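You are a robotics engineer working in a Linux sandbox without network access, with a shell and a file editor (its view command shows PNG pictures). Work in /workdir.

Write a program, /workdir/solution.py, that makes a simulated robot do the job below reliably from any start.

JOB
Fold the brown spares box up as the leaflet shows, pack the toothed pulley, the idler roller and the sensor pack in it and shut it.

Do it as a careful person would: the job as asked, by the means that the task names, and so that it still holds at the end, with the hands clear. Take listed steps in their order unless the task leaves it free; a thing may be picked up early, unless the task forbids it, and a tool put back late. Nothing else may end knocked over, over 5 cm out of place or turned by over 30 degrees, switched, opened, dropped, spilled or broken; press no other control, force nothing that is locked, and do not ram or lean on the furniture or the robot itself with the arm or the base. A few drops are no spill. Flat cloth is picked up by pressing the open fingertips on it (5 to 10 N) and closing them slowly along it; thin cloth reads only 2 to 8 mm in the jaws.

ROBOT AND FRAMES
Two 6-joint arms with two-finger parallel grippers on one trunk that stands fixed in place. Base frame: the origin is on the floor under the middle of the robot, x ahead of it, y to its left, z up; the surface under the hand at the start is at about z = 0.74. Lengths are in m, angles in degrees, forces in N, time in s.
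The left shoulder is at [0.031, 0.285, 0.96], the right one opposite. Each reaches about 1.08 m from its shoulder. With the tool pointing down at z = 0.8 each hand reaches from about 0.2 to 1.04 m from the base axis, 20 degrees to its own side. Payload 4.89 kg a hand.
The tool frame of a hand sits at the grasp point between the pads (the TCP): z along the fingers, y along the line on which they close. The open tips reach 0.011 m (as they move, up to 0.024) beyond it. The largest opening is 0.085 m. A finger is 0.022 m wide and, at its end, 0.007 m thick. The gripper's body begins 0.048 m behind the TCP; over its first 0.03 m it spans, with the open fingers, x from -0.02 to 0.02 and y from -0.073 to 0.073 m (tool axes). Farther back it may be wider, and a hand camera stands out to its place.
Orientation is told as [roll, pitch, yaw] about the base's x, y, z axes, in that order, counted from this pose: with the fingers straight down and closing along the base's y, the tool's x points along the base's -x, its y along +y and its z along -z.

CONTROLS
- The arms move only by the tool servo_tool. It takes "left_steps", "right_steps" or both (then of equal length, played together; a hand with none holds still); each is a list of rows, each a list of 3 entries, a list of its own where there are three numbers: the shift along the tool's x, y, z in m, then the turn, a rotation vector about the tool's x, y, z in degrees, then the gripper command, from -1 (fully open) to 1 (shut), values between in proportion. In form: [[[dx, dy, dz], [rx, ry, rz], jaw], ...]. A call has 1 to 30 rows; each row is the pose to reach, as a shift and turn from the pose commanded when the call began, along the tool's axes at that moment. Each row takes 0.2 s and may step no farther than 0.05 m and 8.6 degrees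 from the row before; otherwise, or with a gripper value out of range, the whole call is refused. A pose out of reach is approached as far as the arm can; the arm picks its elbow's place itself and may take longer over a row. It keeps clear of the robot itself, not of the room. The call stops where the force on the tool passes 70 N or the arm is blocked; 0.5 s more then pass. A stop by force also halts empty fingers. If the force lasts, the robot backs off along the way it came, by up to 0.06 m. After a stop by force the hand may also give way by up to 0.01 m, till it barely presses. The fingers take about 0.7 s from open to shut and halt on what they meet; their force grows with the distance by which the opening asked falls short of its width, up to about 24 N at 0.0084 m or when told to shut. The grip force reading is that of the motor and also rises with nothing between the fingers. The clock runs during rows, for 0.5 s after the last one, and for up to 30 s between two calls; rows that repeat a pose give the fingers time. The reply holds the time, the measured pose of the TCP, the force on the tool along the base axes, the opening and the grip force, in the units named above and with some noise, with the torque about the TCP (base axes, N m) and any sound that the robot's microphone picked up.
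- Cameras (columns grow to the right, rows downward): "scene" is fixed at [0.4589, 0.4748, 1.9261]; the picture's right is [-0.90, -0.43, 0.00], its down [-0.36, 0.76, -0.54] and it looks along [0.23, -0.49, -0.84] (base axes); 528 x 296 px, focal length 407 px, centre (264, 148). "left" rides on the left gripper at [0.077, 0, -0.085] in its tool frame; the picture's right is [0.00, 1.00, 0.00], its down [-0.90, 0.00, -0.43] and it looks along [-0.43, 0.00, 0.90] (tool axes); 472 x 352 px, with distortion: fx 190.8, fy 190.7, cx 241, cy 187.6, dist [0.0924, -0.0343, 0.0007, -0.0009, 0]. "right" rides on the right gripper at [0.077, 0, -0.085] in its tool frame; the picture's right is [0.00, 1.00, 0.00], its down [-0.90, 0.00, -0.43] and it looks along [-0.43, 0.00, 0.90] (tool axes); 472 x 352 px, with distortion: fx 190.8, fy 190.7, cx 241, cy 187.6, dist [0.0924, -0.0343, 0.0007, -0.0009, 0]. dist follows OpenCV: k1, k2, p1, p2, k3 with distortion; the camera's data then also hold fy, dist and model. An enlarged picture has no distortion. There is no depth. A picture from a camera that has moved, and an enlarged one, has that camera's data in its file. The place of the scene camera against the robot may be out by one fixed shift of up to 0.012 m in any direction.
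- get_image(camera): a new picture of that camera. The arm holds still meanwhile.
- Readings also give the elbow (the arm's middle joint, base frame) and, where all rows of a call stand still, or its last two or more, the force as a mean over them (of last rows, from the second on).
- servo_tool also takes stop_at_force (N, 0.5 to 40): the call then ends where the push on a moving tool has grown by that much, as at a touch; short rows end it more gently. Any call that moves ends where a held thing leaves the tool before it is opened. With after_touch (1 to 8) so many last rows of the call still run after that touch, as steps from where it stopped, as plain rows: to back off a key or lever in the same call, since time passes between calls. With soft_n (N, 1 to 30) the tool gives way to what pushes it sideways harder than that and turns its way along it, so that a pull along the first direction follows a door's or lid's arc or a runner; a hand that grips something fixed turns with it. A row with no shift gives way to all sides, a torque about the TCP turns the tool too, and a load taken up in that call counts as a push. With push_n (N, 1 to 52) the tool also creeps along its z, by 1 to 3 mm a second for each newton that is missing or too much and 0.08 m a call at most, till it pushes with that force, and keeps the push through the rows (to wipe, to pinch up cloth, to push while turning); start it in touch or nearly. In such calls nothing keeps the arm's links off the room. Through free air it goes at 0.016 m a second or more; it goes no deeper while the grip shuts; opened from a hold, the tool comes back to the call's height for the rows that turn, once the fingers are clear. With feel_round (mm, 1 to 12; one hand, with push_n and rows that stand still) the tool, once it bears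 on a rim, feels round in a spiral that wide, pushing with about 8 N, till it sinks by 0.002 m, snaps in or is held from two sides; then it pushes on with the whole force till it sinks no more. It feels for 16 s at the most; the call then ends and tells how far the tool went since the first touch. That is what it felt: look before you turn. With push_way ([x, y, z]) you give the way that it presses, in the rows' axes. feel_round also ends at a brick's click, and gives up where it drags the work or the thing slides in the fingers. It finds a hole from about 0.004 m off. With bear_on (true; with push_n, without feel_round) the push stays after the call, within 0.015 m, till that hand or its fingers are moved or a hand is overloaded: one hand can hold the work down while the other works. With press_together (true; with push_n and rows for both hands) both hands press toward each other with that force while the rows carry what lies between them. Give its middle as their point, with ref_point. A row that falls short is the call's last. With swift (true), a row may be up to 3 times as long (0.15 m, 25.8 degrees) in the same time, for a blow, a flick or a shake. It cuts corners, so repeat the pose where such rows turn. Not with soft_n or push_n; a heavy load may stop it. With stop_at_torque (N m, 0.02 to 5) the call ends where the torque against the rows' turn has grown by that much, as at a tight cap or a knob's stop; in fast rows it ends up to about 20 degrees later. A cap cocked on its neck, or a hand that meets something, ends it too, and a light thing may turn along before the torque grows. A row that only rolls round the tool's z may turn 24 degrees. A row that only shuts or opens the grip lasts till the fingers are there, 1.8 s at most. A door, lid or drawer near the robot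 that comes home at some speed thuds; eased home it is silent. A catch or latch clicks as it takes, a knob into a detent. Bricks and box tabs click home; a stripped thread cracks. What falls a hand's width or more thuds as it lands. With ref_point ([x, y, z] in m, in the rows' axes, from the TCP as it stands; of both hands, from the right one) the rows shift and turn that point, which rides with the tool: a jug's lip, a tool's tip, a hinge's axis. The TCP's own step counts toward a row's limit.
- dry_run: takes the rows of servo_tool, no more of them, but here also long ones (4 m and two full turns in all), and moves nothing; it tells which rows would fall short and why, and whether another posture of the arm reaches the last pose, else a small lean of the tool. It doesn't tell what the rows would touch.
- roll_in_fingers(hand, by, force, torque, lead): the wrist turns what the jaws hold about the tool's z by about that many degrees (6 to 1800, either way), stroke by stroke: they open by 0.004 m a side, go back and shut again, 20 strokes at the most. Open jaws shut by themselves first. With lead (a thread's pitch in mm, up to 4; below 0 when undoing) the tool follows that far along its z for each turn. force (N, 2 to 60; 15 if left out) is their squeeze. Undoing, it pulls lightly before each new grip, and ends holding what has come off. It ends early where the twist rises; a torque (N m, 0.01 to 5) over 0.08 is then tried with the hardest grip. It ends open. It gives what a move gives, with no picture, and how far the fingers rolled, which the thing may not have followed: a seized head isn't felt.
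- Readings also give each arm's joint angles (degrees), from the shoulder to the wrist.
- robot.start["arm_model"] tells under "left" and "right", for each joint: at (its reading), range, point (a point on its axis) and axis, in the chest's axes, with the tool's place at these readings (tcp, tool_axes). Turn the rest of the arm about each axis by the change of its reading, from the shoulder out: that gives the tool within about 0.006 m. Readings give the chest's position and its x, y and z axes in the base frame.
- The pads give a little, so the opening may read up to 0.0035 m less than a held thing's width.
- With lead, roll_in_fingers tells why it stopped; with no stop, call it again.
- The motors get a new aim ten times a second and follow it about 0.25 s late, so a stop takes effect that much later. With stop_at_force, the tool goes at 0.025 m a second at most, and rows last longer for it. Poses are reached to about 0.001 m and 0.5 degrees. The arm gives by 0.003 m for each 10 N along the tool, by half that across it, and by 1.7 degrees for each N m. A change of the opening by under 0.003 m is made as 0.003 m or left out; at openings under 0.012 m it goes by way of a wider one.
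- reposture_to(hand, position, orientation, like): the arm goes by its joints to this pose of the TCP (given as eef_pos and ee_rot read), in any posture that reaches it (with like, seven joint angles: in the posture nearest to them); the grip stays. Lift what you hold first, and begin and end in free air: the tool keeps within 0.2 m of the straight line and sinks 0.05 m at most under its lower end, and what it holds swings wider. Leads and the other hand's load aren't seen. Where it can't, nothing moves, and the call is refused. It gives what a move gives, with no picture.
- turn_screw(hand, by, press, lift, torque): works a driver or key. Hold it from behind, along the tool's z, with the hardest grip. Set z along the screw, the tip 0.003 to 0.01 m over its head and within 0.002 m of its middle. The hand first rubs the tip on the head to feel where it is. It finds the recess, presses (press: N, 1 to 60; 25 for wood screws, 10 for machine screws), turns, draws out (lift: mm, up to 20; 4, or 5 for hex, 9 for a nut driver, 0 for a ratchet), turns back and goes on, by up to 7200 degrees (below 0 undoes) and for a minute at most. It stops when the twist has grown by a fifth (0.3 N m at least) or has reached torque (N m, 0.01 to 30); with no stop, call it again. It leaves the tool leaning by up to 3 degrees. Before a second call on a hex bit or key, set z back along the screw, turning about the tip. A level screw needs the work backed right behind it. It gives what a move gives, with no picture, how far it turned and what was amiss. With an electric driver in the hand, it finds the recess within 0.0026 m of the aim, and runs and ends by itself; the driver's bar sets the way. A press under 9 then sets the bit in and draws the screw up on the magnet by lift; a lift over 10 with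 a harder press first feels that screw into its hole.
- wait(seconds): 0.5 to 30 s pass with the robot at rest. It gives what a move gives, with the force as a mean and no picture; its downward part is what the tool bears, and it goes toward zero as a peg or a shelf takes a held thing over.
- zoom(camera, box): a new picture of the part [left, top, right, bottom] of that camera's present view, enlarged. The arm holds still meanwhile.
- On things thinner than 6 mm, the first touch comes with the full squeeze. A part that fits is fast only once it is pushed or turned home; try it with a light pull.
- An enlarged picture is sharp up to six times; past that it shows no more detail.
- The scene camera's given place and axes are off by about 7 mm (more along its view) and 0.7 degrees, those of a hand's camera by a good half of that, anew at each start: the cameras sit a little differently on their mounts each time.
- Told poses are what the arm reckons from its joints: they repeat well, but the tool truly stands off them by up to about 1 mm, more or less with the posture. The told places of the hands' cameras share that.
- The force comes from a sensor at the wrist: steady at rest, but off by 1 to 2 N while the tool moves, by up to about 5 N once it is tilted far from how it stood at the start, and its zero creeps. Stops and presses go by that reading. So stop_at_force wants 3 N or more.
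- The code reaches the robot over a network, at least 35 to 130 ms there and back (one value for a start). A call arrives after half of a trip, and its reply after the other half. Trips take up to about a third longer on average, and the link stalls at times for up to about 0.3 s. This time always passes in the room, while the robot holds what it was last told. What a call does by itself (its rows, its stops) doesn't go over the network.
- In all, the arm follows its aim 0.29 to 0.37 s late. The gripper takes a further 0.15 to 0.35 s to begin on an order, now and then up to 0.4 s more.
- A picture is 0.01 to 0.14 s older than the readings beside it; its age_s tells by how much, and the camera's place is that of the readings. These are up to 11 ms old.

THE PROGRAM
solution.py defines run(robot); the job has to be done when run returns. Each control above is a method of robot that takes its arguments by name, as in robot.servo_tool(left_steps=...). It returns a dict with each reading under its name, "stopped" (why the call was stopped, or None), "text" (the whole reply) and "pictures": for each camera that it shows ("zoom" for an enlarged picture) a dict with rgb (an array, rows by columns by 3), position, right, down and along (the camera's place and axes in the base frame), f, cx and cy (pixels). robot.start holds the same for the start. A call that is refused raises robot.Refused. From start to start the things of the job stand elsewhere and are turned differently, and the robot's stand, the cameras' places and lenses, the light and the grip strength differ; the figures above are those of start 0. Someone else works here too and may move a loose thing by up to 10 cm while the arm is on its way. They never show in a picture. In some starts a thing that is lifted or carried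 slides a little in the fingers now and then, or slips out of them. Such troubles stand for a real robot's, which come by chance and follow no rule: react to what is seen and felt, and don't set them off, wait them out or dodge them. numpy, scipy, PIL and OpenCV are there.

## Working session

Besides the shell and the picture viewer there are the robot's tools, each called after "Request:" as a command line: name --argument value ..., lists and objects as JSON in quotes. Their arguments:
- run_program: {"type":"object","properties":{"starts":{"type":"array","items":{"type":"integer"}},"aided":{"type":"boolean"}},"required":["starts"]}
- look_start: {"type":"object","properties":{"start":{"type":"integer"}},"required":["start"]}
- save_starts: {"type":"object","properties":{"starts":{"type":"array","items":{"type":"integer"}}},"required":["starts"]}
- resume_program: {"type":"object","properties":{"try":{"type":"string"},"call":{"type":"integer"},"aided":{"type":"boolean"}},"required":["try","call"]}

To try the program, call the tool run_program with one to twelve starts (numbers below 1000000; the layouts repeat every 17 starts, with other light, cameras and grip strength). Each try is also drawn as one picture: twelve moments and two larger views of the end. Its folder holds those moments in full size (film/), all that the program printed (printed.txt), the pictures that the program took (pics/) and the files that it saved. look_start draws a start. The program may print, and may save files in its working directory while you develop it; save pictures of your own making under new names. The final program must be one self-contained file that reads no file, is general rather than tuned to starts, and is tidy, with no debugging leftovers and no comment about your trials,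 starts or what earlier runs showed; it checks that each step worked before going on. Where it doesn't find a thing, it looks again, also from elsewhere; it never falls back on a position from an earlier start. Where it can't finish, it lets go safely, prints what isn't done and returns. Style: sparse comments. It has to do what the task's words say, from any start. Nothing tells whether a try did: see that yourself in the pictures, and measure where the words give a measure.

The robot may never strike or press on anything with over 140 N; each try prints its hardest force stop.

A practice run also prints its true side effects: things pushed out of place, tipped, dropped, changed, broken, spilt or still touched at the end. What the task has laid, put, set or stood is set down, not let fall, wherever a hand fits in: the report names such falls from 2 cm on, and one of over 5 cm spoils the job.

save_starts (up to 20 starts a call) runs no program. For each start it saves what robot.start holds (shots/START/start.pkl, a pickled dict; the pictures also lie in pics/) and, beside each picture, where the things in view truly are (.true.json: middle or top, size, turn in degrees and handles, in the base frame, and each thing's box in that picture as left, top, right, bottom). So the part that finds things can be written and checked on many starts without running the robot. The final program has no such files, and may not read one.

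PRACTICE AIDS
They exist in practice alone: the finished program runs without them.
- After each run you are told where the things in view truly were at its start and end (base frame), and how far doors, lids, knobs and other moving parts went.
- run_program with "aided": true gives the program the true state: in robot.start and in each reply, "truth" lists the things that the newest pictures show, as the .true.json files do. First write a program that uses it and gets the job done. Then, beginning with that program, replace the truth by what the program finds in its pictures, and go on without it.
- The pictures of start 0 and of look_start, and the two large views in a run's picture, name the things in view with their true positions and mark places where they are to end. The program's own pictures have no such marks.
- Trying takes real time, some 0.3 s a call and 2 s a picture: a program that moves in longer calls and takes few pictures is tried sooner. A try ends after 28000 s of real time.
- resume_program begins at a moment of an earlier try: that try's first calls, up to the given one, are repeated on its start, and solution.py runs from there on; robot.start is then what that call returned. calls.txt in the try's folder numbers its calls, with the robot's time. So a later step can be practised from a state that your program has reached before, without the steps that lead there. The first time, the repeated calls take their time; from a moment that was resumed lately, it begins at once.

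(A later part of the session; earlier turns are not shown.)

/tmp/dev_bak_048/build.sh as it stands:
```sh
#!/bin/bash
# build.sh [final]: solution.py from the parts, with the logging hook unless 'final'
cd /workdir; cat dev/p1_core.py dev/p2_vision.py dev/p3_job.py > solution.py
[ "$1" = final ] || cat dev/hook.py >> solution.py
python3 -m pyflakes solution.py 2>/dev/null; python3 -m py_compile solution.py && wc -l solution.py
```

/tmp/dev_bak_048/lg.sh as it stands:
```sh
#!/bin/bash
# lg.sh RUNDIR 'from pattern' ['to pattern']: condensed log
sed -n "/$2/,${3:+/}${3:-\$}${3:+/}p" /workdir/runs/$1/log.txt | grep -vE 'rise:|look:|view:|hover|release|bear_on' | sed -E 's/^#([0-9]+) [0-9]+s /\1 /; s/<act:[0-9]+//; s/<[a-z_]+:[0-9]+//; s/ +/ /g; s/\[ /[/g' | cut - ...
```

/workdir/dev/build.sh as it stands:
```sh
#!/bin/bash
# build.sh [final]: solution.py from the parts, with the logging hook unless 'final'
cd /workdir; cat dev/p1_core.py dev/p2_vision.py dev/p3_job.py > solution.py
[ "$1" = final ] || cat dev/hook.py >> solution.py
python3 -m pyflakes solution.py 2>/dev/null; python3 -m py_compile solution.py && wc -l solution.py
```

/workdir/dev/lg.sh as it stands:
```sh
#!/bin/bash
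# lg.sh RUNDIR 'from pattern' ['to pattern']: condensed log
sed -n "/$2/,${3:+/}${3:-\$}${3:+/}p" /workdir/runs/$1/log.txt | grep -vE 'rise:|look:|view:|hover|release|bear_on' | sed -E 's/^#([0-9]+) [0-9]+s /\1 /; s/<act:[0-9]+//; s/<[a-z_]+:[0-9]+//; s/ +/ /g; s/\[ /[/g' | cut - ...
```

Request:
resume_program --try "048_start8" --call 313 --aided true

```text
start 8: the program ran to its end; ended at 634 s after 40 calls; force stops 0; side effects: spares box is still touched; picture: runs/052_start8/film.png
truly, at the start (base frame, m): brown spares box middle [0.766, -0.095, 0.741], turned 172.0 degrees; toothed pulley middle [0.721, 0.228, 0.75], turned -111.0 degrees; brown spares box inside top [0.766, -0.096, 0.743], turned 172.0 degrees; idler roller middle [1.003, 0.289, 0.75], turned 66.0 degrees; sensor pack middle [0.89, 0.188, 0.75], turned 37.0 degrees; brown spares box right back ear middle [0.634, -0.19, 0.741], turned to 0.0 degrees (shut 90.0, open 0.0); brown spares box right side middle [0.649, -0.079, 0.741], turned to 0.0 degrees (shut 90.0, open 0.0); brown spares box right lid wing middle [0.629, -0.303, 0.741], turned to 0.0 degrees (shut 90.0, open 0.0); brown spares box back wall middle [0.751, -0.207, 0.741], turned to -0.0 degrees (shut 90.0, open 0.0); brown spares box lid middle [0.736, -0.314, 0.741], turned to 0.0 degrees (shut 90.0, open 0.0); brown spares box right front ear middle [0.665, 0.033, 0.741], turned to -0.0 degrees (shut 90.0, open 0.0); brown spares box front wall middle [0.782, 0.018, 0.741], turned to -0.0 degrees (shut 90.0, open 0.0); brown spares box left back ear middle [0.868, -0.222, 0.741], turned to 0.0 degrees (shut 90.0, open 0.0); brown spares box inner wall middle [0.79, 0.076, 0.741], turned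 to -0.0 degrees (shut 90.0, open 0.0); brown spares box wall top middle [0.786, 0.047, 0.741], turned to -0.0 degrees (shut 90.0, open 0.0); brown spares box left side middle [0.883, -0.111, 0.741], turned to 0.0 degrees (shut 90.0, open 0.0)
truly, at the end (base frame, m): brown spares box middle [0.712, -0.087, 0.741], turned -180.0 degrees; toothed pulley middle [0.721, 0.228, 0.75], turned -111.0 degrees; brown spares box inside top [0.712, -0.089, 0.743], turned -180.0 degrees; idler roller middle [0.893, 0.293, 0.75], turned 66.0 degrees; sensor pack middle [0.832, 0.219, 0.75], turned 0.0 degrees; brown spares box back wall middle [0.712, -0.201, 0.742], turned to 0.5 degrees (shut 90.0, open 0.0); brown spares box right back ear middle [0.65, -0.17, 0.768], turned to 91.5 degrees (shut 90.0, open 0.0); brown spares box left back ear middle [0.775, -0.171, 0.768], turned to 89.0 degrees (shut 90.0, open 0.0); brown spares box right side middle [0.62, -0.088, 0.768], turned to 89.5 degrees (shut 90.0, open 0.0); brown spares box left side middle [0.803, -0.087, 0.768], turned to 89.5 degrees (shut 90.0, open 0.0); brown spares box inner wall middle [0.711, -0.008, 0.768], turned to 87.0 degrees (shut 90.0, open 0.0); brown spares box wall top middle [0.711, -0.004, 0.794], turned to 92.2 degrees (shut 90.0, open 0.0); brown spares box front wall middle [0.711, -0.001, 0.768], turned to 89.5 degrees (shut 90.0, open 0.0); brown spares box right front ear middle [0.649, -0.004, 0.768], turned to 89.6 degrees (shut 90.0, open 0.0); brown spares box lid middle [0.713, -0.309, 0.742], turned to -0.5 degrees (shut 90.0, open 0.0); brown spares box right lid wing middle [0.606, -0.313, 0.742], turned to 0.0 degrees (shut 90.0, open 0.0)
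truly, parts that move: brown spares box right back ear turns from 90 (shut) to 0 (open) degrees: 0 at the start, 0 to 91.6 on the way, 91.5 at the end; brown spares box right side turns from 90 (shut) to 0 (open) degrees: 0 at the start, 0 to 90.3 on the way, 89.5 at the end; brown spares box right lid wing turns from 90 (shut) to 0 (open) degrees: 0 at the start, 0 to 0 on the way, 0 at the end; brown spares box back wall turns from 90 (shut) to 0 (open) degrees: -0 at the start, -0 to 0.5 on the way, 0.5 at the end; brown spares box lid turns from 90 (shut) to 0 (open) degrees: 0 at the start, -0.5 to 0 on the way, -0.5 at the end; brown spares box right front ear turns from 90 (shut) to 0 (open) degrees: -0 at the start, -0 to 93.6 on the way, 89.6 at the end; brown spares box front wall turns from 90 (shut) to 0 (open) degrees: -0 at the start, -0 to 90.5 on the way, 89.5 at the end; brown spares box left back ear turns from 90 (shut) to 0 (open) degrees: 0 at the start, 0 to 89.1 on the way, 89 at the end
```

Request:
resume_program --try "048_start8" --call 313 --aided true

```text
start 8: the program ran to its end; ended at 619 s after 34 calls; force stops 0; side effects: spares box is still touched; picture: runs/053_start8/film.png
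truly, at the start (base frame, m): brown spares box middle [0.766, -0.095, 0.741], turned 172.0 degrees; toothed pulley middle [0.721, 0.228, 0.75], turned -111.0 degrees; brown spares box inside top [0.766, -0.096, 0.743], turned 172.0 degrees; idler roller middle [1.003, 0.289, 0.75], turned 66.0 degrees; sensor pack middle [0.89, 0.188, 0.75], turned 37.0 degrees; brown spares box right back ear middle [0.634, -0.19, 0.741], turned to 0.0 degrees (shut 90.0, open 0.0); brown spares box right side middle [0.649, -0.079, 0.741], turned to 0.0 degrees (shut 90.0, open 0.0); brown spares box right lid wing middle [0.629, -0.303, 0.741], turned to 0.0 degrees (shut 90.0, open 0.0); brown spares box back wall middle [0.751, -0.207, 0.741], turned to -0.0 degrees (shut 90.0, open 0.0); brown spares box lid middle [0.736, -0.314, 0.741], turned to 0.0 degrees (shut 90.0, open 0.0); brown spares box right front ear middle [0.665, 0.033, 0.741], turned to -0.0 degrees (shut 90.0, open 0.0); brown spares box front wall middle [0.782, 0.018, 0.741], turned to -0.0 degrees (shut 90.0, open 0.0); brown spares box left back ear middle [0.868, -0.222, 0.741], turned to 0.0 degrees (shut 90.0, open 0.0); brown spares box inner wall middle [0.79, 0.076, 0.741], turned to -0.0 degrees (shut 90.0, open 0.0); brown spares box wall top middle [0.786, 0.047, 0.741], turned to -0.0 degrees (shut 90.0, open 0.0); brown spares box left side middle [0.883, -0.111, 0.741], turned to 0.0 degrees (shut 90.0, open 0.0)
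truly, at the end (base frame, m): brown spares box middle [0.712, -0.089, 0.741], turned -180.0 degrees; toothed pulley middle [0.721, 0.228, 0.75], turned -111.0 degrees; brown spares box inside top [0.712, -0.091, 0.743], turned -180.0 degrees; idler roller middle [0.893, 0.293, 0.75], turned 66.0 degrees; sensor pack middle [0.832, 0.219, 0.75], turned 0.0 degrees; brown spares box back wall middle [0.712, -0.202, 0.742], turned to 0.4 degrees (shut 90.0, open 0.0); brown spares box right back ear middle [0.65, -0.172, 0.768], turned to 91.6 degrees (shut 90.0, open 0.0); brown spares box left back ear middle [0.775, -0.172, 0.768], turned to 89.0 degrees (shut 90.0, open 0.0); brown spares box right side middle [0.62, -0.089, 0.768], turned to 89.7 degrees (shut 90.0, open 0.0); brown spares box left side middle [0.803, -0.088, 0.768], turned to 89.7 degrees (shut 90.0, open 0.0); brown spares box inner wall middle [0.711, -0.009, 0.768], turned to 85.2 degrees (shut 90.0, open 0.0); brown spares box wall top middle [0.711, -0.005, 0.794], turned to 94.0 degrees (shut 90.0, open 0.0); brown spares box front wall middle [0.711, -0.002, 0.768], turned to 89.5 degrees (shut 90.0, open 0.0); brown spares box right front ear middle [0.649, -0.006, 0.768], turned to 89.6 degrees (shut 90.0, open 0.0); brown spares box lid middle [0.713, -0.31, 0.742], turned to -0.4 degrees (shut 90.0, open 0.0); brown spares box right lid wing middle [0.606, -0.314, 0.742], turned to 0.0 degrees (shut 90.0, open 0.0)
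truly, parts that move: brown spares box right back ear turns from 90 (shut) to 0 (open) degrees: 0 at the start, 0 to 91.6 on the way, 91.6 at the end; brown spares box right side turns from 90 (shut) to 0 (open) degrees: 0 at the start, 0 to 90.1 on the way, 89.7 at the end; brown spares box right lid wing turns from 90 (shut) to 0 (open) degrees: 0 at the start, 0 to 0 on the way, 0 at the end; brown spares box back wall turns from 90 (shut) to 0 (open) degrees: -0 at the start, -0 to 0.4 on the way, 0.4 at the end; brown spares box lid turns from 90 (shut) to 0 (open) degrees: 0 at the start, -0.4 to 0 on the way, -0.4 at the end; brown spares box right front ear turns from 90 (shut) to 0 (open) degrees: -0 at the start, -0 to 93.7 on the way, 89.6 at the end; brown spares box front wall turns from 90 (shut) to 0 (open) degrees: -0 at the start, -0 to 90.5 on the way, 89.5 at the end; brown spares box left back ear turns from 90 (shut) to 0 (open) degrees: 0 at the start, 0 to 89.1 on the way, 89 at the end
```

```bash
cd /workdir; for r in 052 053; do dev/lg.sh ${r}_start8 'OFFSET' | grep -E 'OFF|crease|roll_inner|==|click' | grep -v ' R\[.*g0 $' | cut -c1-120; done
```

```text
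OFFSET 4.5
== crease the top of the front wall
314 crease_wall_top:1193 L[-0.2 142.8 58.6] F[-0. -0.5 0.2] g0 NB=92 FB=89 NS=89 FS=87 IW=30 NF=94 FF=92 FW=46 WT=7 box[
316 crease_wall_top:1195 L[0.2 87.3 70.7] F[0.6 1.6 1.5] g0 IW=36 FW=84 WT=9 
317 crease_wall_top:1196 L[0.1 76.2 54.9] F[-2.2 -2.3 29.1] g0 NS=90 FS=90 IW=43 NF=91 FF=89 WT=78 
318 crease_wall_top:1198 L[0.2 76. 54.7] F[-4. -3.1 32. ] g0 IW=40 WT=80 
320 crease_wall_top:1203 L[0.4 76.5 55.3] F[2. 0.3 9.3] g0 IW=38 NF=89 
321 crease_wall_top:1198 L[0.5 75.5 54.4] F[-4.8 2. 30.6] g0 WT=82 
322 crease_wall_top:1199 L[0.6 74.1 53.9] F[-3.1 -2. 28.8] g0 R[-0.3 -46.4 2.7] F[0.9 -0.5 41.1] g0 FW=85 WT=84 
323 crease_wall_top:1203 L[0.6 73.9 54.3] F[1.1 0.1 11. ] g0 
324 crease_wall_top:1198 L[1.6 68.4 46.7] F[-1.9 -8.6 31.2] g0 IW=54 FW=89 WT=96 
326 crease_wall_top:1204 L[0. 71.4 53.3] F[1.1 -4.8 5.6] g0 IW=41 FW=82 WT=78 
327 crease_wall_top:1206 L[0.5 159.2 81.9] F[0.1 -1.3 -0.4] g0 NS=89 FS=87 IW=33 FW=50 WT=56 
== crease the top of the front wall -> True #327 NB=92 FB=89 NS=89 FS=87 IW=33 NF=89 FF=88 FW=50 WT=56
== roll the inner wall down
328 roll_inner_wall:1217 L[0. 103.7 46.5] F[0.5 -0.3 1. ] g75 FW=47 
330 roll_inner_wall:1219 L[0.1 56.5 62.5] F[-1.1 1.8 0.4] g75 FW=81 
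331 roll_inner_wall:1220 L[-0.1 73.6 53.7] F[0.2 -0.8 0.8] g36 WT=61 
332 roll_inner_wall:1222 L[-0. 71.5 43.8] F[-0.6 -2.8 1.8] g36 FS=89 IW=46 FW=83 WT=76 
333 roll_inner_wall:1222 L[0.1 71.4 12.8] F[-0.5 -3.1 2.1] g36 IW=60 FW=89 WT=94 
334 roll_inner_wall:1222 L[-0.1 73.8 11. ] F[0.8 -6.3 -0.9] g28 IW=67 
335 roll_inner_wall:1222 L[-0.2 72.4 10.4] F[2.2 -17.7 -2.7] g24 IW=69 box[1. -3.5] 
336 roll_inner_wall:1222 L[-0.2 77.2 11.7] F[0.8 -15.8 -4. ] g18 IW=94 WT=76 box[1. -2.5] 
337 roll_inner_wall:1222 L[-0.3 79.3 11.9] F[-0.4 -15.6 -3. ] g14 IW=104 WT=70 
338 roll_inner_wall:1223 L[-0.3 80.6 11.7] F[1.7 -15.2 -1.3] g9 IW=109 
339 roll_inner_wall:1224 L[-0.1 82.6 10. ] F[0.4 -0.6 -0.5] g30 IW=101 WT=78 
340 roll_inner_wall:1225 L[0.5 83. 75.3] F[-0.6 -1. -1.3] g30 
== roll the inner wall down -> True #344 NB=92 FB=89 NS=90 FS=89 IW=100 NF=90 FF=90 FW=90 WT=79
== click the tabs home
345 click_tabs:1236 L[0.9 80.6 62.5] F[-0.2 0. -0.2] g0 
346 click_tabs:1238 L[0.2 80.2 56.5] F[-4.6 0.7 11. ] g0 IW=98 WT=81 heard: click, click
347 click_tabs:1238 L[0.2 79.8 55.6] F[-3.9 0. 18.4] g0 IW=90 FW=90 WT=89 
348 click_tabs:1238 L[0.3 79.6 55.3] F[-7.8 -0.2 30.1] g0 IW=87 WT=92 
349 click_tabs:1239 L[0. 81.1 70.5] F[-0.1 -0.2 -1. ] g0 
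== click the tabs home -> True #353 NB=92 FB=89 NS=90 FS=90 IW=87 NF=90 FF=90 FW=90 WT=92
OFFSET -2.5
== crease the top of the front wall
314 crease_wall_top:1193 L[0.3 142.4 59.2] F[0.8 0.3 2.1] g0 NB=92 FB=89 NS=89 FS=87 IW=35 NF=94 FF=92 FW=48 WT=8 box[1.
316 crease_wall_top:1195 L[0.1 87.7 70. ] F[0. 1.6 0.2] g0 FW=89 
317 crease_wall_top:1196 L[0.4 76.1 50. ] F[-0.8 -5.2 18.9] g0 FS=89 IW=47 NF=89 FF=89 FW=88 WT=89 
318 crease_wall_top:1198 L[0.4 74.4 45.3] F[-1.4 -8. 32.9] g0 IW=56 WT=98 
320 crease_wall_top:1204 L[-0.2 76.3 52.1] F[-0. -6.2 5.3] g0 IW=40 FW=84 WT=82 
321 crease_wall_top:1206 L[-0.1 160.1 81.4] F[0.5 -1.3 -0.2] g0 FS=87 IW=31 FW=51 WT=57 
== crease the top of the front wall -> True #321 NB=92 FB=89 NS=89 FS=87 IW=31 NF=89 FF=89 FW=51 WT=57
== roll the inner wall down
322 roll_inner_wall:1217 L[0.3 104.2 46. ] F[0.2 -0.8 1.2] g75 
324 roll_inner_wall:1219 L[-0.3 56.5 62.4] F[-0.1 2.6 -1. ] g76 FW=89 
325 roll_inner_wall:1220 L[-0.5 73.1 54.2] F[1.4 0.3 -0.2] g36 NF=94 FF=93 
326 roll_inner_wall:1222 L[-0.1 71.9 43.5] F[0.1 1. 2.3] g36 IW=38 WT=76 
327 roll_inner_wall:1222 L[0.2 72. 13.6] F[0.9 1.6 4. ] g37 FS=90 IW=52 NF=91 FF=91 WT=94 
328 roll_inner_wall:1222 L[-0.1 76. 12.7] F[-1.6 3.6 5.5] g29 NS=90 IW=58 WT=96 
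329 roll_inner_wall:1222 L[0. 78.3 12.4] F[2.2 0.9 3. ] g24 IW=65 
330 roll_inner_wall:1222 L[-0.1 79.9 12.4] F[0.9 -3.2 0.2] g21 IW=78 WT=86 
331 roll_inner_wall:1222 L[0. 81.8 13. ] F[2.4 -3.1 0.4] g17 IW=92 WT=77 
332 roll_inner_wall:1223 L[-0.2 85.6 13.3] F[0.9 3.6 4.8] g9 IW=109 WT=72 
333 roll_inner_wall:1224 L[-0.5 82.7 10.6] F[-0.3 0. -0.3] g30 IW=100 WT=79 
334 roll_inner_wall:1225 L[-0.9 82.9 75.5] F[0.5 -0.5 -0.8] g30 
== roll the inner wall down -> True #338 NB=92 FB=89 NS=89 FS=89 IW=99 NF=90 FF=90 FW=90 WT=80
== click the tabs home
339 click_tabs:1236 L[-0.1 80.8 61.7] F[0.5 -1.8 0. ] g0 
340 click_tabs:1238 L[-0.4 80.4 55.9] F[-1.8 -0.9 10.7] g0 IW=98 WT=82 heard: click, click
341 click_tabs:1238 L[-0.3 79.9 54.5] F[-4.1 0.3 20.7] g0 IW=89 WT=90 
342 click_tabs:1238 L[-0.1 79.2 53.2] F[-7.3 0.3 29.6] g0 IW=86 FW=90 WT=94 
343 click_tabs:1239 L[-0.2 80.6 68.5] F[0.1 -1. -0.8] g0 
== click the tabs home -> True #347 NB=92 FB=89 NS=90 FS=90 IW=85 NF=90 FF=90 FW=90 WT=94
```

```bash
cd /workdir; dev/build.sh
```

```text
1439 solution.py
```

Request:
run_program --starts '[2,4,5,6,7,9,10,11,12,14,15,16]' --aided true

```text
start 2: the program ran to its end; ended at 985 s after 573 calls; force stops 0; side effects: none; picture: runs/054_start2/film.png
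truly, at the start (base frame, m): brown spares box middle [0.596, -0.085, 0.741], turned 166.0 degrees; toothed pulley middle [0.705, 0.247, 0.75], turned 14.0 degrees; brown spares box inside top [0.595, -0.087, 0.743], turned 166.0 degrees; idler roller middle [0.585, 0.245, 0.75], turned 175.0 degrees; sensor pack middle [0.844, 0.145, 0.75], turned 96.0 degrees; brown spares box left back ear middle [0.683, -0.223, 0.741], turned to 0.0 degrees (shut 90.0, open 0.0); brown spares box inner wall middle [0.637, 0.082, 0.741], turned to -0.0 degrees (shut 90.0, open 0.0); brown spares box left lid wing middle [0.646, -0.329, 0.741], turned to 0.0 degrees (shut 90.0, open 0.0); brown spares box back wall middle [0.568, -0.195, 0.741], turned to -0.0 degrees (shut 90.0, open 0.0); brown spares box wall top middle [0.63, 0.054, 0.741], turned to -0.0 degrees (shut 90.0, open 0.0); brown spares box left side middle [0.711, -0.114, 0.741], turned to 0.0 degrees (shut 90.0, open 0.0); brown spares box lid middle [0.542, -0.3, 0.741], turned to 0.0 degrees (shut 90.0, open 0.0); brown spares box front wall middle [0.623, 0.025, 0.741], turned to -0.0 degrees (shut 90.0, open 0.0); brown spares box right front ear middle [0.508, 0.053, 0.741], turned to -0.0 degrees (shut 90.0, open 0.0); brown spares box lid flap middle [0.517, -0.4, 0.741], turned to 0.0 degrees (shut 90.0, open 0.0); brown spares box right back ear middle [0.454, -0.166, 0.741], turned to 0.0 degrees (shut 90.0, open 0.0)
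truly, at the end (base frame, m): brown spares box middle [0.551, -0.141, 0.741], turned 180.0 degrees; toothed pulley middle [0.508, -0.131, 0.753], turned 13.0 degrees; brown spares box inside top [0.551, -0.142, 0.743], turned 180.0 degrees; idler roller middle [0.597, -0.132, 0.753], turned 175.0 degrees; sensor pack middle [0.552, -0.183, 0.753], turned 180.0 degrees; brown spares box back wall middle [0.55, -0.228, 0.768], turned to 87.6 degrees (shut 90.0, open 0.0); brown spares box right back ear middle [0.488, -0.224, 0.768], turned to 89.5 degrees (shut 90.0, open 0.0); brown spares box wall top middle [0.552, -0.057, 0.794], turned to 92.7 degrees (shut 90.0, open 0.0); brown spares box left back ear middle [0.613, -0.225, 0.768], turned to 89.5 degrees (shut 90.0, open 0.0); brown spares box front wall middle [0.552, -0.054, 0.768], turned to 89.5 degrees (shut 90.0, open 0.0); brown spares box inner wall middle [0.552, -0.061, 0.768], turned to 86.5 degrees (shut 90.0, open 0.0)
truly, parts that move: brown spares box left back ear turns from 90 (shut) to 0 (open) degrees: 0 at the start, -32.4 to 153.6 on the way, 89.5 at the end; brown spares box inner wall turns from 90 (shut) to 0 (open) degrees: -0 at the start, -0 to 108.5 on the way, 86.5 at the end; brown spares box left lid wing turns from 90 (shut) to 0 (open) degrees: 0 at the start, 0 to 163.5 on the way, 95.8 at the end; brown spares box back wall turns from 90 (shut) to 0 (open) degrees: -0 at the start, -0.2 to 90.5 on the way, 87.6 at the end; brown spares box wall top turns from 90 (shut) to 0 (open) degrees: -0 at the start, -0.3 to 96.9 on the way, 92.7 at the end; brown spares box left side turns from 90 (shut) to 0 (open) degrees: 0 at the start, 0 to 148 on the way, 89.5 at the end;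 brown spares box lid turns from 90 (shut) to 0 (open) degrees: 0 at the start, -0.4 to 92.2 on the way, 92.2 at the end; brown spares box front wall turns from 90 (shut) to 0 (open) degrees: -0 at the start, -0.1 to 90.5 on the way, 89.5 at the end

start 4: the program ran to its end; ended at 981 s after 579 calls; force stops 0; side effects: none; picture: runs/054_start4/film.png
truly, at the start (base frame, m): brown spares box middle [0.568, -0.119, 0.741], turned 177.0 degrees; toothed pulley middle [0.621, 0.197, 0.75], turned 137.0 degrees; brown spares box inside top [0.567, -0.121, 0.743], turned 177.0 degrees; idler roller middle [0.721, 0.259, 0.75], turned -81.0 degrees; sensor pack middle [0.526, 0.259, 0.75], turned 82.0 degrees; brown spares box back wall middle [0.562, -0.232, 0.741], turned to -0.0 degrees (shut 90.0, open 0.0); brown spares box right back ear middle [0.444, -0.226, 0.741], turned to 0.0 degrees (shut 90.0, open 0.0); brown spares box right side middle [0.45, -0.113, 0.741], turned to -0.0 degrees (shut 90.0, open 0.0); brown spares box lid middle [0.556, -0.34, 0.741], turned to 0.0 degrees (shut 90.0, open 0.0); brown spares box left back ear middle [0.68, -0.238, 0.741], turned to 0.0 degrees (shut 90.0, open 0.0); brown spares box right lid wing middle [0.449, -0.338, 0.741], turned to 0.0 degrees (shut 90.0, open 0.0); brown spares box left side middle [0.686, -0.125, 0.741], turned to 0.0 degrees (shut 90.0, open 0.0); brown spares box front wall middle [0.573, -0.006, 0.741], turned to -0.0 degrees (shut 90.0, open 0.0); brown spares box left lid wing middle [0.664, -0.349, 0.741], turned to 0.0 degrees (shut 90.0, open 0.0); brown spares box right front ear middle [0.455, -0.001, 0.741], turned to -0.0 degrees (shut 90.0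, open 0.0); brown spares box wall top middle [0.575, 0.024, 0.741], turned to -0.0 degrees (shut 90.0, open 0.0)
truly, at the end (base frame, m): brown spares box middle [0.56, -0.139, 0.741], turned -179.0 degrees; toothed pulley middle [0.516, -0.129, 0.753], turned 135.0 degrees; brown spares box inside top [0.56, -0.14, 0.743], turned -179.0 degrees; idler roller middle [0.607, -0.128, 0.753], turned -81.0 degrees; sensor pack middle [0.561, -0.181, 0.753], turned 1.0 degrees; brown spares box back wall middle [0.561, -0.226, 0.768], turned to 87.7 degrees (shut 90.0, open 0.0); brown spares box wall top middle [0.559, -0.055, 0.794], turned to 93.8 degrees (shut 90.0, open 0.0); brown spares box right back ear middle [0.498, -0.222, 0.768], turned to 90.3 degrees (shut 90.0, open 0.0); brown spares box left back ear middle [0.623, -0.221, 0.768], turned to 90.4 degrees (shut 90.0, open 0.0); brown spares box front wall middle [0.559, -0.052, 0.768], turned to 89.5 degrees (shut 90.0, open 0.0)
truly, parts that move: brown spares box back wall turns from 90 (shut) to 0 (open) degrees: -0 at the start, -0.2 to 90.5 on the way, 87.7 at the end; brown spares box right back ear turns from 90 (shut) to 0 (open) degrees: 0 at the start, -48.5 to 157.5 on the way, 90.3 at the end; brown spares box right side turns from 90 (shut) to 0 (open) degrees: -0 at the start, -0 to 151.9 on the way, 89.7 at the end; brown spares box lid turns from 90 (shut) to 0 (open) degrees: 0 at the start, -0.4 to 92.4 on the way, 92.4 at the end; brown spares box left back ear turns from 90 (shut) to 0 (open) degrees: 0 at the start, -32.2 to 157.1 on the way, 90.4 at the end; brown spares box right lid wing turns from 90 (shut) to 0 (open) degrees: 0 at the start, 0 to 164.5 on the way, 97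 at the end; brown spares box left side turns from 90 (shut) to 0 (open) degrees: 0 at the start, 0 to 147.9 on the way, 89.6 at the end; brown spares box front wall turns from 90 (shut) to 0 (open) degrees: -0 at the start, -0.1 to 90.5 on the way, 89.5 at the end

start 5: the program ran to its end; ended at 1026 s after 592 calls; force stops 0; side effects: none; picture: runs/054_start5/film.png
truly, at the start (base frame, m): brown spares box middle [0.552, -0.082, 0.741], turned 169.0 degrees; toothed pulley middle [0.521, 0.227, 0.75], turned -103.0 degrees; brown spares box inside top [0.552, -0.084, 0.743], turned 169.0 degrees; idler roller middle [0.607, 0.191, 0.75], turned 157.0 degrees; sensor pack middle [0.714, 0.12, 0.75], turned 50.0 degrees; brown spares box left back ear middle [0.646, -0.216, 0.741], turned to 0.0 degrees (shut 90.0, open 0.0); brown spares box left lid wing middle [0.614, -0.324, 0.741], turned to 0.0 degrees (shut 90.0, open 0.0); brown spares box back wall middle [0.53, -0.193, 0.741], turned to -0.0 degrees (shut 90.0, open 0.0); brown spares box left side middle [0.668, -0.105, 0.741], turned to 0.0 degrees (shut 90.0, open 0.0); brown spares box lid middle [0.509, -0.299, 0.741], turned to 0.0 degrees (shut 90.0, open 0.0); brown spares box inner wall middle [0.586, 0.087, 0.741], turned to -0.0 degrees (shut 90.0, open 0.0); brown spares box wall top middle [0.58, 0.058, 0.741], turned to -0.0 degrees (shut 90.0, open 0.0); brown spares box lid flap middle [0.489, -0.401, 0.741], turned to 0.0 degrees (shut 90.0, open 0.0); brown spares box right back ear middle [0.414, -0.17, 0.741], turned to 0.0 degrees (shut 90.0, open 0.0); brown spares box front wall middle [0.574, 0.029, 0.741], turned to -0.0 degrees (shut 90.0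, open 0.0); brown spares box left front ear middle [0.69, 0.005, 0.741], turned to -0.0 degrees (shut 90.0, open 0.0)
truly, at the end (base frame, m): brown spares box middle [0.501, -0.142, 0.741], turned 180.0 degrees; toothed pulley middle [0.46, -0.132, 0.753], turned -104.0 degrees; brown spares box inside top [0.501, -0.143, 0.743], turned 180.0 degrees; idler roller middle [0.545, -0.132, 0.753], turned 157.0 degrees; sensor pack middle [0.497, -0.183, 0.753], turned 0.0 degrees; brown spares box back wall middle [0.501, -0.229, 0.768], turned to 87.6 degrees (shut 90.0, open 0.0); brown spares box right back ear middle [0.438, -0.225, 0.768], turned to 89.5 degrees (shut 90.0, open 0.0); brown spares box wall top middle [0.501, -0.058, 0.794], turned to 93.7 degrees (shut 90.0, open 0.0); brown spares box left back ear middle [0.563, -0.225, 0.768], turned to 89.5 degrees (shut 90.0, open 0.0); brown spares box front wall middle [0.501, -0.055, 0.768], turned to 89.5 degrees (shut 90.0, open 0.0)
truly, parts that move: brown spares box left back ear turns from 90 (shut) to 0 (open) degrees: 0 at the start, -41.5 to 153.6 on the way, 89.5 at the end; brown spares box left lid wing turns from 90 (shut) to 0 (open) degrees: 0 at the start, 0 to 163 on the way, 96 at the end; brown spares box back wall turns from 90 (shut) to 0 (open) degrees: -0 at the start, -0.2 to 90.5 on the way, 87.6 at the end; brown spares box left side turns from 90 (shut) to 0 (open) degrees: 0 at the start, 0 to 150.1 on the way, 89.6 at the end; brown spares box lid turns from 90 (shut) to 0 (open) degrees: 0 at the start, -0.4 to 91.9 on the way, 91.9 at the end; brown spares box inner wall turns from 90 (shut) to 0 (open) degrees: -0 at the start, -0 to 109.4 on the way, 85.5 at the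 end; brown spares box wall top turns from 90 (shut) to 0 (open) degrees: -0 at the start, -0.3 to 97 on the way, 93.7 at the end; brown spares box lid flap turns from 90 (shut) to 0 (open) degrees: 0 at the start, -0.1 to 110.5 on the way, 87.8 at the end

start 6: the program ran to its end; ended at 1030 s after 641 calls; force stops 0; side effects: none; picture: runs/054_start6/film.png
truly, at the start (base frame, m): brown spares box middle [0.742, -0.192, 0.741], turned 161.0 degrees; toothed pulley middle [0.813, 0.149, 0.75], turned 76.0 degrees; brown spares box inside top [0.741, -0.194, 0.743], turned 161.0 degrees; idler roller middle [0.636, 0.096, 0.75], turned -26.0 degrees; sensor pack middle [0.882, 0.056, 0.75], turned -110.0 degrees; brown spares box right back ear middle [0.594, -0.26, 0.741], turned to 0.0 degrees (shut 90.0, open 0.0); brown spares box right lid wing middle [0.567, -0.369, 0.741], turned to 0.0 degrees (shut 90.0, open 0.0); brown spares box right side middle [0.63, -0.153, 0.741], turned to 0.0 degrees (shut 90.0, open 0.0); brown spares box back wall middle [0.705, -0.299, 0.741], turned to -0.0 degrees (shut 90.0, open 0.0); brown spares box lid middle [0.67, -0.401, 0.741], turned to 0.0 degrees (shut 90.0, open 0.0); brown spares box right front ear middle [0.667, -0.047, 0.741], turned to -0.0 degrees (shut 90.0, open 0.0); brown spares box lid flap middle [0.636, -0.499, 0.741], turned to 0.0 degrees (shut 90.0, open 0.0); brown spares box left back ear middle [0.817, -0.337, 0.741], turned to 0.0 degrees (shut 90.0, open 0.0); brown spares box front wall middle [0.779, -0.085, 0.741], turned to -0.0 degrees (shut 90.0, open 0.0); brown spares box left lid wing middle [0.77, -0.439, 0.741], turned to 0.0 degrees (shut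 90.0, open 0.0); brown spares box left side middle [0.854, -0.231, 0.741], turned to 0.0 degrees (shut 90.0, open 0.0)
truly, at the end (base frame, m): brown spares box middle [0.66, -0.143, 0.741], turned 179.0 degrees; toothed pulley middle [0.618, -0.133, 0.753], turned 75.0 degrees; brown spares box inside top [0.66, -0.145, 0.743], turned 179.0 degrees; idler roller middle [0.706, -0.133, 0.753], turned -45.0 degrees; sensor pack middle [0.66, -0.185, 0.753], turned 179.0 degrees; brown spares box back wall middle [0.659, -0.231, 0.768], turned to 87.6 degrees (shut 90.0, open 0.0); brown spares box right back ear middle [0.597, -0.226, 0.768], turned to 89.5 degrees (shut 90.0, open 0.0); brown spares box left back ear middle [0.721, -0.228, 0.768], turned to 89.5 degrees (shut 90.0, open 0.0); brown spares box wall top middle [0.662, -0.06, 0.794], turned to 93.6 degrees (shut 90.0, open 0.0); brown spares box front wall middle [0.662, -0.057, 0.768], turned to 89.5 degrees (shut 90.0, open 0.0); brown spares box inner wall middle [0.662, -0.064, 0.768], turned to 85.6 degrees (shut 90.0, open 0.0)
truly, parts that move: brown spares box right back ear turns from 90 (shut) to 0 (open) degrees: 0 at the start, -49.2 to 158.2 on the way, 89.5 at the end; brown spares box right lid wing turns from 90 (shut) to 0 (open) degrees: 0 at the start, 0 to 163.1 on the way, 95.8 at the end; brown spares box right side turns from 90 (shut) to 0 (open) degrees: 0 at the start, 0 to 152.1 on the way, 89.7 at the end; brown spares box back wall turns from 90 (shut) to 0 (open) degrees: -0 at the start, -0.2 to 90.5 on the way, 87.6 at the end; brown spares box lid turns from 90 (shut) to 0 (open) degrees: 0 at the start, -0.4 to 92.2 on the way, 92.2 at the end; brown spares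 box right front ear turns from 90 (shut) to 0 (open) degrees: -0 at the start, -49.3 to 157.9 on the way, 89.6 at the end; brown spares box lid flap turns from 90 (shut) to 0 (open) degrees: 0 at the start, -0.1 to 112 on the way, 87.5 at the end; brown spares box left back ear turns from 90 (shut) to 0 (open) degrees: 0 at the start, -27.8 to 155.3 on the way, 89.5 at the end

start 7: the program ran to its end; ended at 969 s after 590 calls; force stops 0; side effects: none; picture: runs/054_start7/film.png
truly, at the start (base frame, m): brown spares box middle [0.655, -0.147, 0.741], turned 164.0 degrees; toothed pulley middle [0.481, 0.172, 0.75], turned 66.0 degrees; brown spares box inside top [0.654, -0.149, 0.743], turned 164.0 degrees; idler roller middle [0.545, 0.094, 0.75], turned -34.0 degrees; sensor pack middle [0.583, 0.212, 0.75], turned 153.0 degrees; brown spares box back wall middle [0.623, -0.256, 0.741], turned to -0.0 degrees (shut 90.0, open 0.0); brown spares box right back ear middle [0.51, -0.222, 0.741], turned to 0.0 degrees (shut 90.0, open 0.0); brown spares box right side middle [0.541, -0.114, 0.741], turned to 0.0 degrees (shut 90.0, open 0.0); brown spares box lid middle [0.593, -0.36, 0.741], turned to 0.0 degrees (shut 90.0, open 0.0); brown spares box right lid wing middle [0.488, -0.333, 0.741], turned to 0.0 degrees (shut 90.0, open 0.0); brown spares box left back ear middle [0.736, -0.288, 0.741], turned to 0.0 degrees (shut 90.0, open 0.0); brown spares box left side middle [0.768, -0.18, 0.741], turned to 0.0 degrees (shut 90.0, open 0.0); brown spares box left lid wing middle [0.695, -0.393, 0.741], turned to 0.0 degrees (shut 90.0, open 0.0); brown spares box front wall middle [0.686, -0.038, 0.741], turned to -0.0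 degrees (shut 90.0, open 0.0); brown spares box right front ear middle [0.573, -0.006, 0.741], turned to -0.0 degrees (shut 90.0, open 0.0); brown spares box lid flap middle [0.564, -0.459, 0.741], turned to 0.0 degrees (shut 90.0, open 0.0)
truly, at the end (base frame, m): brown spares box middle [0.512, -0.139, 0.741], turned 180.0 degrees; toothed pulley middle [0.471, -0.13, 0.753], turned 66.0 degrees; brown spares box inside top [0.512, -0.141, 0.743], turned 180.0 degrees; idler roller middle [0.557, -0.13, 0.753], turned -32.0 degrees; sensor pack middle [0.514, -0.182, 0.753], turned 180.0 degrees; brown spares box back wall middle [0.512, -0.227, 0.768], turned to 87.5 degrees (shut 90.0, open 0.0); brown spares box right back ear middle [0.45, -0.222, 0.768], turned to 89.5 degrees (shut 90.0, open 0.0); brown spares box wall top middle [0.512, -0.055, 0.794], turned to 93.8 degrees (shut 90.0, open 0.0); brown spares box left back ear middle [0.574, -0.222, 0.768], turned to 89.5 degrees (shut 90.0, open 0.0); brown spares box front wall middle [0.512, -0.052, 0.768], turned to 89.5 degrees (shut 90.0, open 0.0)
truly, parts that move: brown spares box back wall turns from 90 (shut) to 0 (open) degrees: -0 at the start, -0.2 to 90.5 on the way, 87.5 at the end; brown spares box right back ear turns from 90 (shut) to 0 (open) degrees: 0 at the start, -48.3 to 156.2 on the way, 89.5 at the end; brown spares box right side turns from 90 (shut) to 0 (open) degrees: 0 at the start, 0 to 151.9 on the way, 89.7 at the end; brown spares box lid turns from 90 (shut) to 0 (open) degrees: 0 at the start, -0.4 to 90.8 on the way, 90.8 at the end; brown spares box right lid wing turns from 90 (shut) to 0 (open) degrees: 0 at the start, 0 to 161.9 on the way, 95.2 at the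 end; brown spares box left back ear turns from 90 (shut) to 0 (open) degrees: 0 at the start, -34.5 to 154.8 on the way, 89.5 at the end; brown spares box left side turns from 90 (shut) to 0 (open) degrees: 0 at the start, 0 to 148.5 on the way, 89.7 at the end; brown spares box left lid wing turns from 90 (shut) to 0 (open) degrees: 0 at the start, 0 to 162.7 on the way, 95.7 at the end

start 9: the program ran to its end; ended at 1027 s after 609 calls; force stops 0; side effects: none; picture: runs/054_start9/film.png
truly, at the start (base frame, m): brown spares box middle [0.77, -0.209, 0.742], turned 154.0 degrees; toothed pulley middle [0.692, 0.091, 0.75], turned -140.0 degrees; brown spares box inside top [0.769, -0.211, 0.743], turned 154.0 degrees; idler roller middle [0.723, 0.255, 0.75], turned -139.0 degrees; sensor pack middle [0.806, 0.235, 0.75], turned -31.0 degrees; brown spares box right back ear middle [0.615, -0.259, 0.741], turned to 0.0 degrees (shut 90.0, open 0.0); brown spares box right lid wing middle [0.575, -0.364, 0.741], turned to 0.0 degrees (shut 90.0, open 0.0); brown spares box right side middle [0.664, -0.158, 0.742], turned to -0.0 degrees (shut 90.0, open 0.0); brown spares box back wall middle [0.72, -0.311, 0.741], turned to 0.0 degrees (shut 90.0, open 0.0); brown spares box lid middle [0.673, -0.408, 0.741], turned to 0.0 degrees (shut 90.0, open 0.0); brown spares box lid flap middle [0.628, -0.501, 0.741], turned to -0.0 degrees (shut 90.0, open 0.0); brown spares box right front ear middle [0.713, -0.056, 0.742], turned to -0.0 degrees (shut 90.0, open 0.0); brown spares box left lid wing middle [0.768, -0.458, 0.742], turned to 0.0 degrees (shut 90.0, open 0.0); brown spares box left back ear middle [0.827, -0.362,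 0.741], turned to 0.0 degrees (shut 90.0, open 0.0)
truly, at the end (base frame, m): brown spares box middle [0.652, -0.145, 0.741], turned 180.0 degrees; toothed pulley middle [0.608, -0.136, 0.753], turned -138.0 degrees; brown spares box inside top [0.652, -0.146, 0.743], turned 180.0 degrees; idler roller middle [0.697, -0.136, 0.753], turned -139.0 degrees; sensor pack middle [0.652, -0.189, 0.753], turned 0.0 degrees; brown spares box back wall middle [0.652, -0.232, 0.768], turned to 87.6 degrees (shut 90.0, open 0.0); brown spares box right back ear middle [0.59, -0.228, 0.768], turned to 89.5 degrees (shut 90.0, open 0.0); brown spares box left back ear middle [0.714, -0.228, 0.768], turned to 89.5 degrees (shut 90.0, open 0.0); brown spares box wall top middle [0.652, -0.061, 0.794], turned to 93.7 degrees (shut 90.0, open 0.0); brown spares box front wall middle [0.652, -0.058, 0.768], turned to 89.5 degrees (shut 90.0, open 0.0); brown spares box lid flap middle [0.652, -0.07, 0.774], turned to 87.9 degrees (shut 90.0, open 0.0)
truly, parts that move: brown spares box right back ear turns from 90 (shut) to 0 (open) degrees: 0 at the start, -49 to 155.5 on the way, 89.5 at the end; brown spares box right lid wing turns from 90 (shut) to 0 (open) degrees: 0 at the start, 0 to 164.4 on the way, 96.5 at the end; brown spares box right side turns from 90 (shut) to 0 (open) degrees: -0 at the start, -0 to 152 on the way, 89.7 at the end; brown spares box back wall turns from 90 (shut) to 0 (open) degrees: 0 at the start, -0.2 to 90.5 on the way, 87.6 at the end; brown spares box lid turns from 90 (shut) to 0 (open) degrees: 0 at the start, -0.4 to 91.8 on the way, 91.8 at the end; brown spares box lid flap turns from 90 (shut) to 0 (open) degrees: -0 at the start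, -0.1 to 111.2 on the way, 87.9 at the end; brown spares box right front ear turns from 90 (shut) to 0 (open) degrees: -0 at the start, -49 to 158.3 on the way, 89.6 at the end; brown spares box left lid wing turns from 90 (shut) to 0 (open) degrees: 0 at the start, 0 to 162.2 on the way, 95.2 at the end

start 10: the program ran to its end; ended at 1061 s after 625 calls; force stops 0; side effects: none; picture: runs/054_start10/film.png
truly, at the start (base frame, m): brown spares box middle [0.71, -0.284, 0.741], turned -176.0 degrees; toothed pulley middle [0.567, 0.047, 0.75], turned -75.0 degrees; brown spares box inside top [0.71, -0.286, 0.743], turned -176.0 degrees; idler roller middle [0.689, 0.114, 0.75], turned 174.0 degrees; sensor pack middle [0.828, 0.018, 0.75], turned -1.0 degrees; brown spares box right back ear middle [0.6, -0.405, 0.741], turned to 0.0 degrees (shut 90.0, open 0.0); brown spares box back wall middle [0.718, -0.397, 0.741], turned to -0.0 degrees (shut 90.0, open 0.0); brown spares box right side middle [0.592, -0.292, 0.741], turned to 0.0 degrees (shut 90.0, open 0.0); brown spares box right lid wing middle [0.618, -0.516, 0.741], turned to 0.0 degrees (shut 90.0, open 0.0); brown spares box lid middle [0.725, -0.505, 0.741], turned to 0.0 degrees (shut 90.0, open 0.0); brown spares box left back ear middle [0.835, -0.388, 0.741], turned to 0.0 degrees (shut 90.0, open 0.0); brown spares box right front ear middle [0.584, -0.18, 0.741], turned to -0.0 degrees (shut 90.0, open 0.0); brown spares box left side middle [0.827, -0.276, 0.741], turned to 0.0 degrees (shut 90.0, open 0.0); brown spares box front wall middle [0.702, -0.171, 0.741], turned to -0.0 degrees (shut 90.0, open 0.0); brown spares box left lid wing middle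 [0.833, -0.5, 0.741], turned to 0.0 degrees (shut 90.0, open 0.0); brown spares box lid flap middle [0.733, -0.608, 0.741], turned to 0.0 degrees (shut 90.0, open 0.0)
truly, at the end (base frame, m): brown spares box middle [0.604, -0.146, 0.741], turned 180.0 degrees; toothed pulley middle [0.561, -0.137, 0.753], turned -77.0 degrees; brown spares box inside top [0.604, -0.148, 0.743], turned 180.0 degrees; idler roller middle [0.649, -0.137, 0.753], turned 174.0 degrees; sensor pack middle [0.602, -0.188, 0.753], turned 0.0 degrees; brown spares box back wall middle [0.603, -0.234, 0.768], turned to 87.6 degrees (shut 90.0, open 0.0); brown spares box right back ear middle [0.541, -0.229, 0.768], turned to 89.5 degrees (shut 90.0, open 0.0); brown spares box left back ear middle [0.666, -0.23, 0.768], turned to 89.5 degrees (shut 90.0, open 0.0); brown spares box wall top middle [0.604, -0.062, 0.794], turned to 93.5 degrees (shut 90.0, open 0.0); brown spares box front wall middle [0.604, -0.059, 0.768], turned to 89.5 degrees (shut 90.0, open 0.0)
truly, parts that move: brown spares box right back ear turns from 90 (shut) to 0 (open) degrees: 0 at the start, -44.8 to 154.7 on the way, 89.5 at the end; brown spares box back wall turns from 90 (shut) to 0 (open) degrees: -0 at the start, -0.2 to 90.5 on the way, 87.6 at the end; brown spares box right side turns from 90 (shut) to 0 (open) degrees: 0 at the start, 0 to 150.9 on the way, 89.6 at the end; brown spares box right lid wing turns from 90 (shut) to 0 (open) degrees: 0 at the start, 0 to 163.1 on the way, 95.8 at the end; brown spares box lid turns from 90 (shut) to 0 (open) degrees: 0 at the start, -0.5 to 91.6 on the way, 91.6 at the end; brown spares box left back ear turns from 90 (shut) to 0 (open) degrees: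 0 at the start, -27.9 to 154.3 on the way, 89.5 at the end; brown spares box right front ear turns from 90 (shut) to 0 (open) degrees: -0 at the start, -44.8 to 158.3 on the way, 89.6 at the end; brown spares box left side turns from 90 (shut) to 0 (open) degrees: 0 at the start, 0 to 146.9 on the way, 89.6 at the end

start 11: the program ran to its end; ended at 543 s after 319 calls; force stops 0; side effects: none; picture: runs/054_start11/film.png
truly, at the start (base frame, m): brown spares box middle [0.687, -0.152, 0.741], turned 172.0 degrees; toothed pulley middle [0.709, 0.114, 0.75], turned 118.0 degrees; brown spares box inside top [0.687, -0.154, 0.743], turned 172.0 degrees; idler roller middle [0.616, 0.167, 0.75], turned 99.0 degrees; sensor pack middle [0.84, 0.108, 0.75], turned -174.0 degrees; brown spares box right back ear middle [0.555, -0.247, 0.741], turned to 0.0 degrees (shut 90.0, open 0.0); brown spares box right side middle [0.57, -0.136, 0.741], turned to 0.0 degrees (shut 90.0, open 0.0); brown spares box right lid wing middle [0.55, -0.36, 0.741], turned to 0.0 degrees (shut 90.0, open 0.0); brown spares box back wall middle [0.672, -0.264, 0.741], turned to -0.0 degrees (shut 90.0, open 0.0); brown spares box lid middle [0.657, -0.371, 0.741], turned to 0.0 degrees (shut 90.0, open 0.0); brown spares box right front ear middle [0.586, -0.024, 0.741], turned to -0.0 degrees (shut 90.0, open 0.0); brown spares box lid flap middle [0.642, -0.474, 0.741], turned to 0.0 degrees (shut 90.0, open 0.0); brown spares box front wall middle [0.703, -0.04, 0.741], turned to -0.0 degrees (shut 90.0, open 0.0); brown spares box left back ear middle [0.789, -0.28, 0.741], turned to 0.0 degrees (shut 90.0, open 0.0); brown spares box left lid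 wing middle [0.763, -0.39, 0.741], turned to 0.0 degrees (shut 90.0, open 0.0)
truly, at the end (base frame, m): brown spares box middle [0.608, -0.156, 0.741], turned -180.0 degrees; toothed pulley middle [0.715, 0.132, 0.75], turned 118.0 degrees; brown spares box inside top [0.608, -0.157, 0.743], turned -180.0 degrees; idler roller middle [0.616, 0.167, 0.75], turned 99.0 degrees; sensor pack middle [0.792, 0.193, 0.75], turned -180.0 degrees; brown spares box right back ear middle [0.545, -0.238, 0.769], turned to 91.5 degrees (shut 90.0, open 0.0); brown spares box left back ear middle [0.671, -0.239, 0.769], turned to 89.3 degrees (shut 90.0, open 0.0); brown spares box back wall middle [0.608, -0.269, 0.742], turned to 0.0 degrees (shut 90.0, open 0.0); brown spares box right side middle [0.516, -0.156, 0.768], turned to 88.1 degrees (shut 90.0, open 0.0); brown spares box left side middle [0.701, -0.156, 0.768], turned to 87.4 degrees (shut 90.0, open 0.0); brown spares box right front ear middle [0.545, -0.073, 0.769], turned to 91.6 degrees (shut 90.0, open 0.0); brown spares box left front ear middle [0.671, -0.073, 0.769], turned to 91.0 degrees (shut 90.0, open 0.0); brown spares box wall top middle [0.608, -0.013, 0.742], turned to -0.1 degrees (shut 90.0, open 0.0); brown spares box inner wall middle [0.608, 0.017, 0.742], turned to 0.0 degrees (shut 90.0, open 0.0); brown spares box front wall middle [0.608, -0.042, 0.742], turned to 0.1 degrees (shut 90.0, open 0.0); brown spares box lid middle [0.608, -0.377, 0.742], turned to -0.0 degrees (shut 90.0, open 0.0)
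truly, parts that move: brown spares box right back ear turns from 90 (shut) to 0 (open) degrees: 0 at the start, -39.5 to 156.6 on the way, 91.5 at the end; brown spares box right side turns from 90 (shut) to 0 (open) degrees: 0 at the start, 0 to 149.6 on the way, 88.1 at the end; brown spares box right lid wing turns from 90 (shut) to 0 (open) degrees: 0 at the start, 0 to 0.1 on the way, 0.1 at the end; brown spares box back wall turns from 90 (shut) to 0 (open) degrees: -0 at the start, -0 to 0.3 on the way, 0 at the end; brown spares box lid turns from 90 (shut) to 0 (open) degrees: 0 at the start, -0.3 to 0 on the way, -0 at the end; brown spares box right front ear turns from 90 (shut) to 0 (open) degrees: -0 at the start, -39.5 to 156.8 on the way, 91.6 at the end; brown spares box lid flap turns from 90 (shut) to 0 (open) degrees: 0 at the start, -0.1 to 0 on the way, -0 at the end; brown spares box front wall turns from 90 (shut) to 0 (open) degrees: -0 at the start, -0 to 0.1 on the way, 0.1 at the end
Stopped: could not set the sides upright. Not done: set the sides upright; fold up the front wall; crease the top of the front wall; roll the inner wall down; click the tabs home; fold up the near wing; fold up the far wing; fold up the flap; fold up the back wall; find the parts; pack the toothed pulley; pack the idler roller; pack the sensor pack; shut the lid

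start 12: the program ran to its end; ended at 946 s after 570 calls; force stops 0; side effects: none; picture: runs/054_start12/film.png
truly, at the start (base frame, m): brown spares box middle [0.666, -0.204, 0.741], turned -158.0 degrees; toothed pulley middle [0.554, 0.139, 0.75], turned 20.0 degrees; brown spares box inside top [0.666, -0.206, 0.743], turned -158.0 degrees; idler roller middle [0.714, 0.118, 0.75], turned 163.0 degrees; sensor pack middle [0.733, 0.268, 0.75], turned 29.0 degrees; brown spares box right back ear middle [0.599, -0.353, 0.741], turned to 0.0 degrees (shut 90.0, open 0.0); brown spares box back wall middle [0.708, -0.309, 0.741], turned to -0.0 degrees (shut 90.0, open 0.0); brown spares box right lid wing middle [0.651, -0.453, 0.741], turned to 0.0 degrees (shut 90.0, open 0.0); brown spares box right side middle [0.556, -0.249, 0.741], turned to 0.0 degrees (shut 90.0, open 0.0); brown spares box lid middle [0.749, -0.409, 0.741], turned to 0.0 degrees (shut 90.0, open 0.0); brown spares box left back ear middle [0.817, -0.264, 0.741], turned to 0.0 degrees (shut 90.0, open 0.0); brown spares box left lid wing middle [0.85, -0.372, 0.741], turned to 0.0 degrees (shut 90.0, open 0.0); brown spares box lid flap middle [0.788, -0.505, 0.741], turned to 0.0 degrees (shut 90.0, open 0.0); brown spares box right front ear middle [0.514, -0.144, 0.741], turned to -0.0 degrees (shut 90.0, open 0.0); brown spares box left side middle [0.775, -0.16, 0.741], turned to 0.0 degrees (shut 90.0, open 0.0); brown spares box front wall middle [0.623, -0.099, 0.741], turned to -0.0 degrees (shut 90.0, open 0.0)
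truly, at the end (base frame, m): brown spares box middle [0.601, -0.145, 0.741], turned -178.0 degrees; toothed pulley middle [0.557, -0.138, 0.753], turned 19.0 degrees; brown spares box inside top [0.601, -0.147, 0.743], turned -178.0 degrees; idler roller middle [0.645, -0.134, 0.753], turned 163.0 degrees; sensor pack middle [0.606, -0.188, 0.753], turned 2.0 degrees; brown spares box back wall middle [0.604, -0.233, 0.768], turned to 87.6 degrees (shut 90.0, open 0.0); brown spares box right back ear middle [0.541, -0.23, 0.768], turned to 90.1 degrees (shut 90.0, open 0.0); brown spares box left back ear middle [0.666, -0.226, 0.768], turned to 90.0 degrees (shut 90.0, open 0.0); brown spares box wall top middle [0.598, -0.062, 0.794], turned to 93.7 degrees (shut 90.0, open 0.0); brown spares box front wall middle [0.598, -0.058, 0.768], turned to 89.5 degrees (shut 90.0, open 0.0); brown spares box lid flap middle [0.598, -0.07, 0.775], turned to 88.2 degrees (shut 90.0, open 0.0)
truly, parts that move: brown spares box right back ear turns from 90 (shut) to 0 (open) degrees: 0 at the start, -49.6 to 158.6 on the way, 90.1 at the end; brown spares box back wall turns from 90 (shut) to 0 (open) degrees: -0 at the start, -0.2 to 90.5 on the way, 87.6 at the end; brown spares box right lid wing turns from 90 (shut) to 0 (open) degrees: 0 at the start, 0 to 161.4 on the way, 95.2 at the end; brown spares box right side turns from 90 (shut) to 0 (open) degrees: 0 at the start, 0 to 152.2 on the way, 89.7 at the end; brown spares box lid turns from 90 (shut) to 0 (open) degrees: 0 at the start, -0.4 to 91.4 on the way, 91.4 at the end; brown spares box left back ear turns from 90 (shut) to 0 (open) degrees: 0 at the start, -36 to 154.9 on the way, 90 at the end; brown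 spares box left lid wing turns from 90 (shut) to 0 (open) degrees: 0 at the start, 0 to 162.9 on the way, 96.1 at the end; brown spares box lid flap turns from 90 (shut) to 0 (open) degrees: 0 at the start, -0.1 to 112.1 on the way, 88.2 at the end

start 14: the program ran to its end; ended at 1001 s after 595 calls; force stops 0; side effects: none; picture: runs/054_start14/film.png
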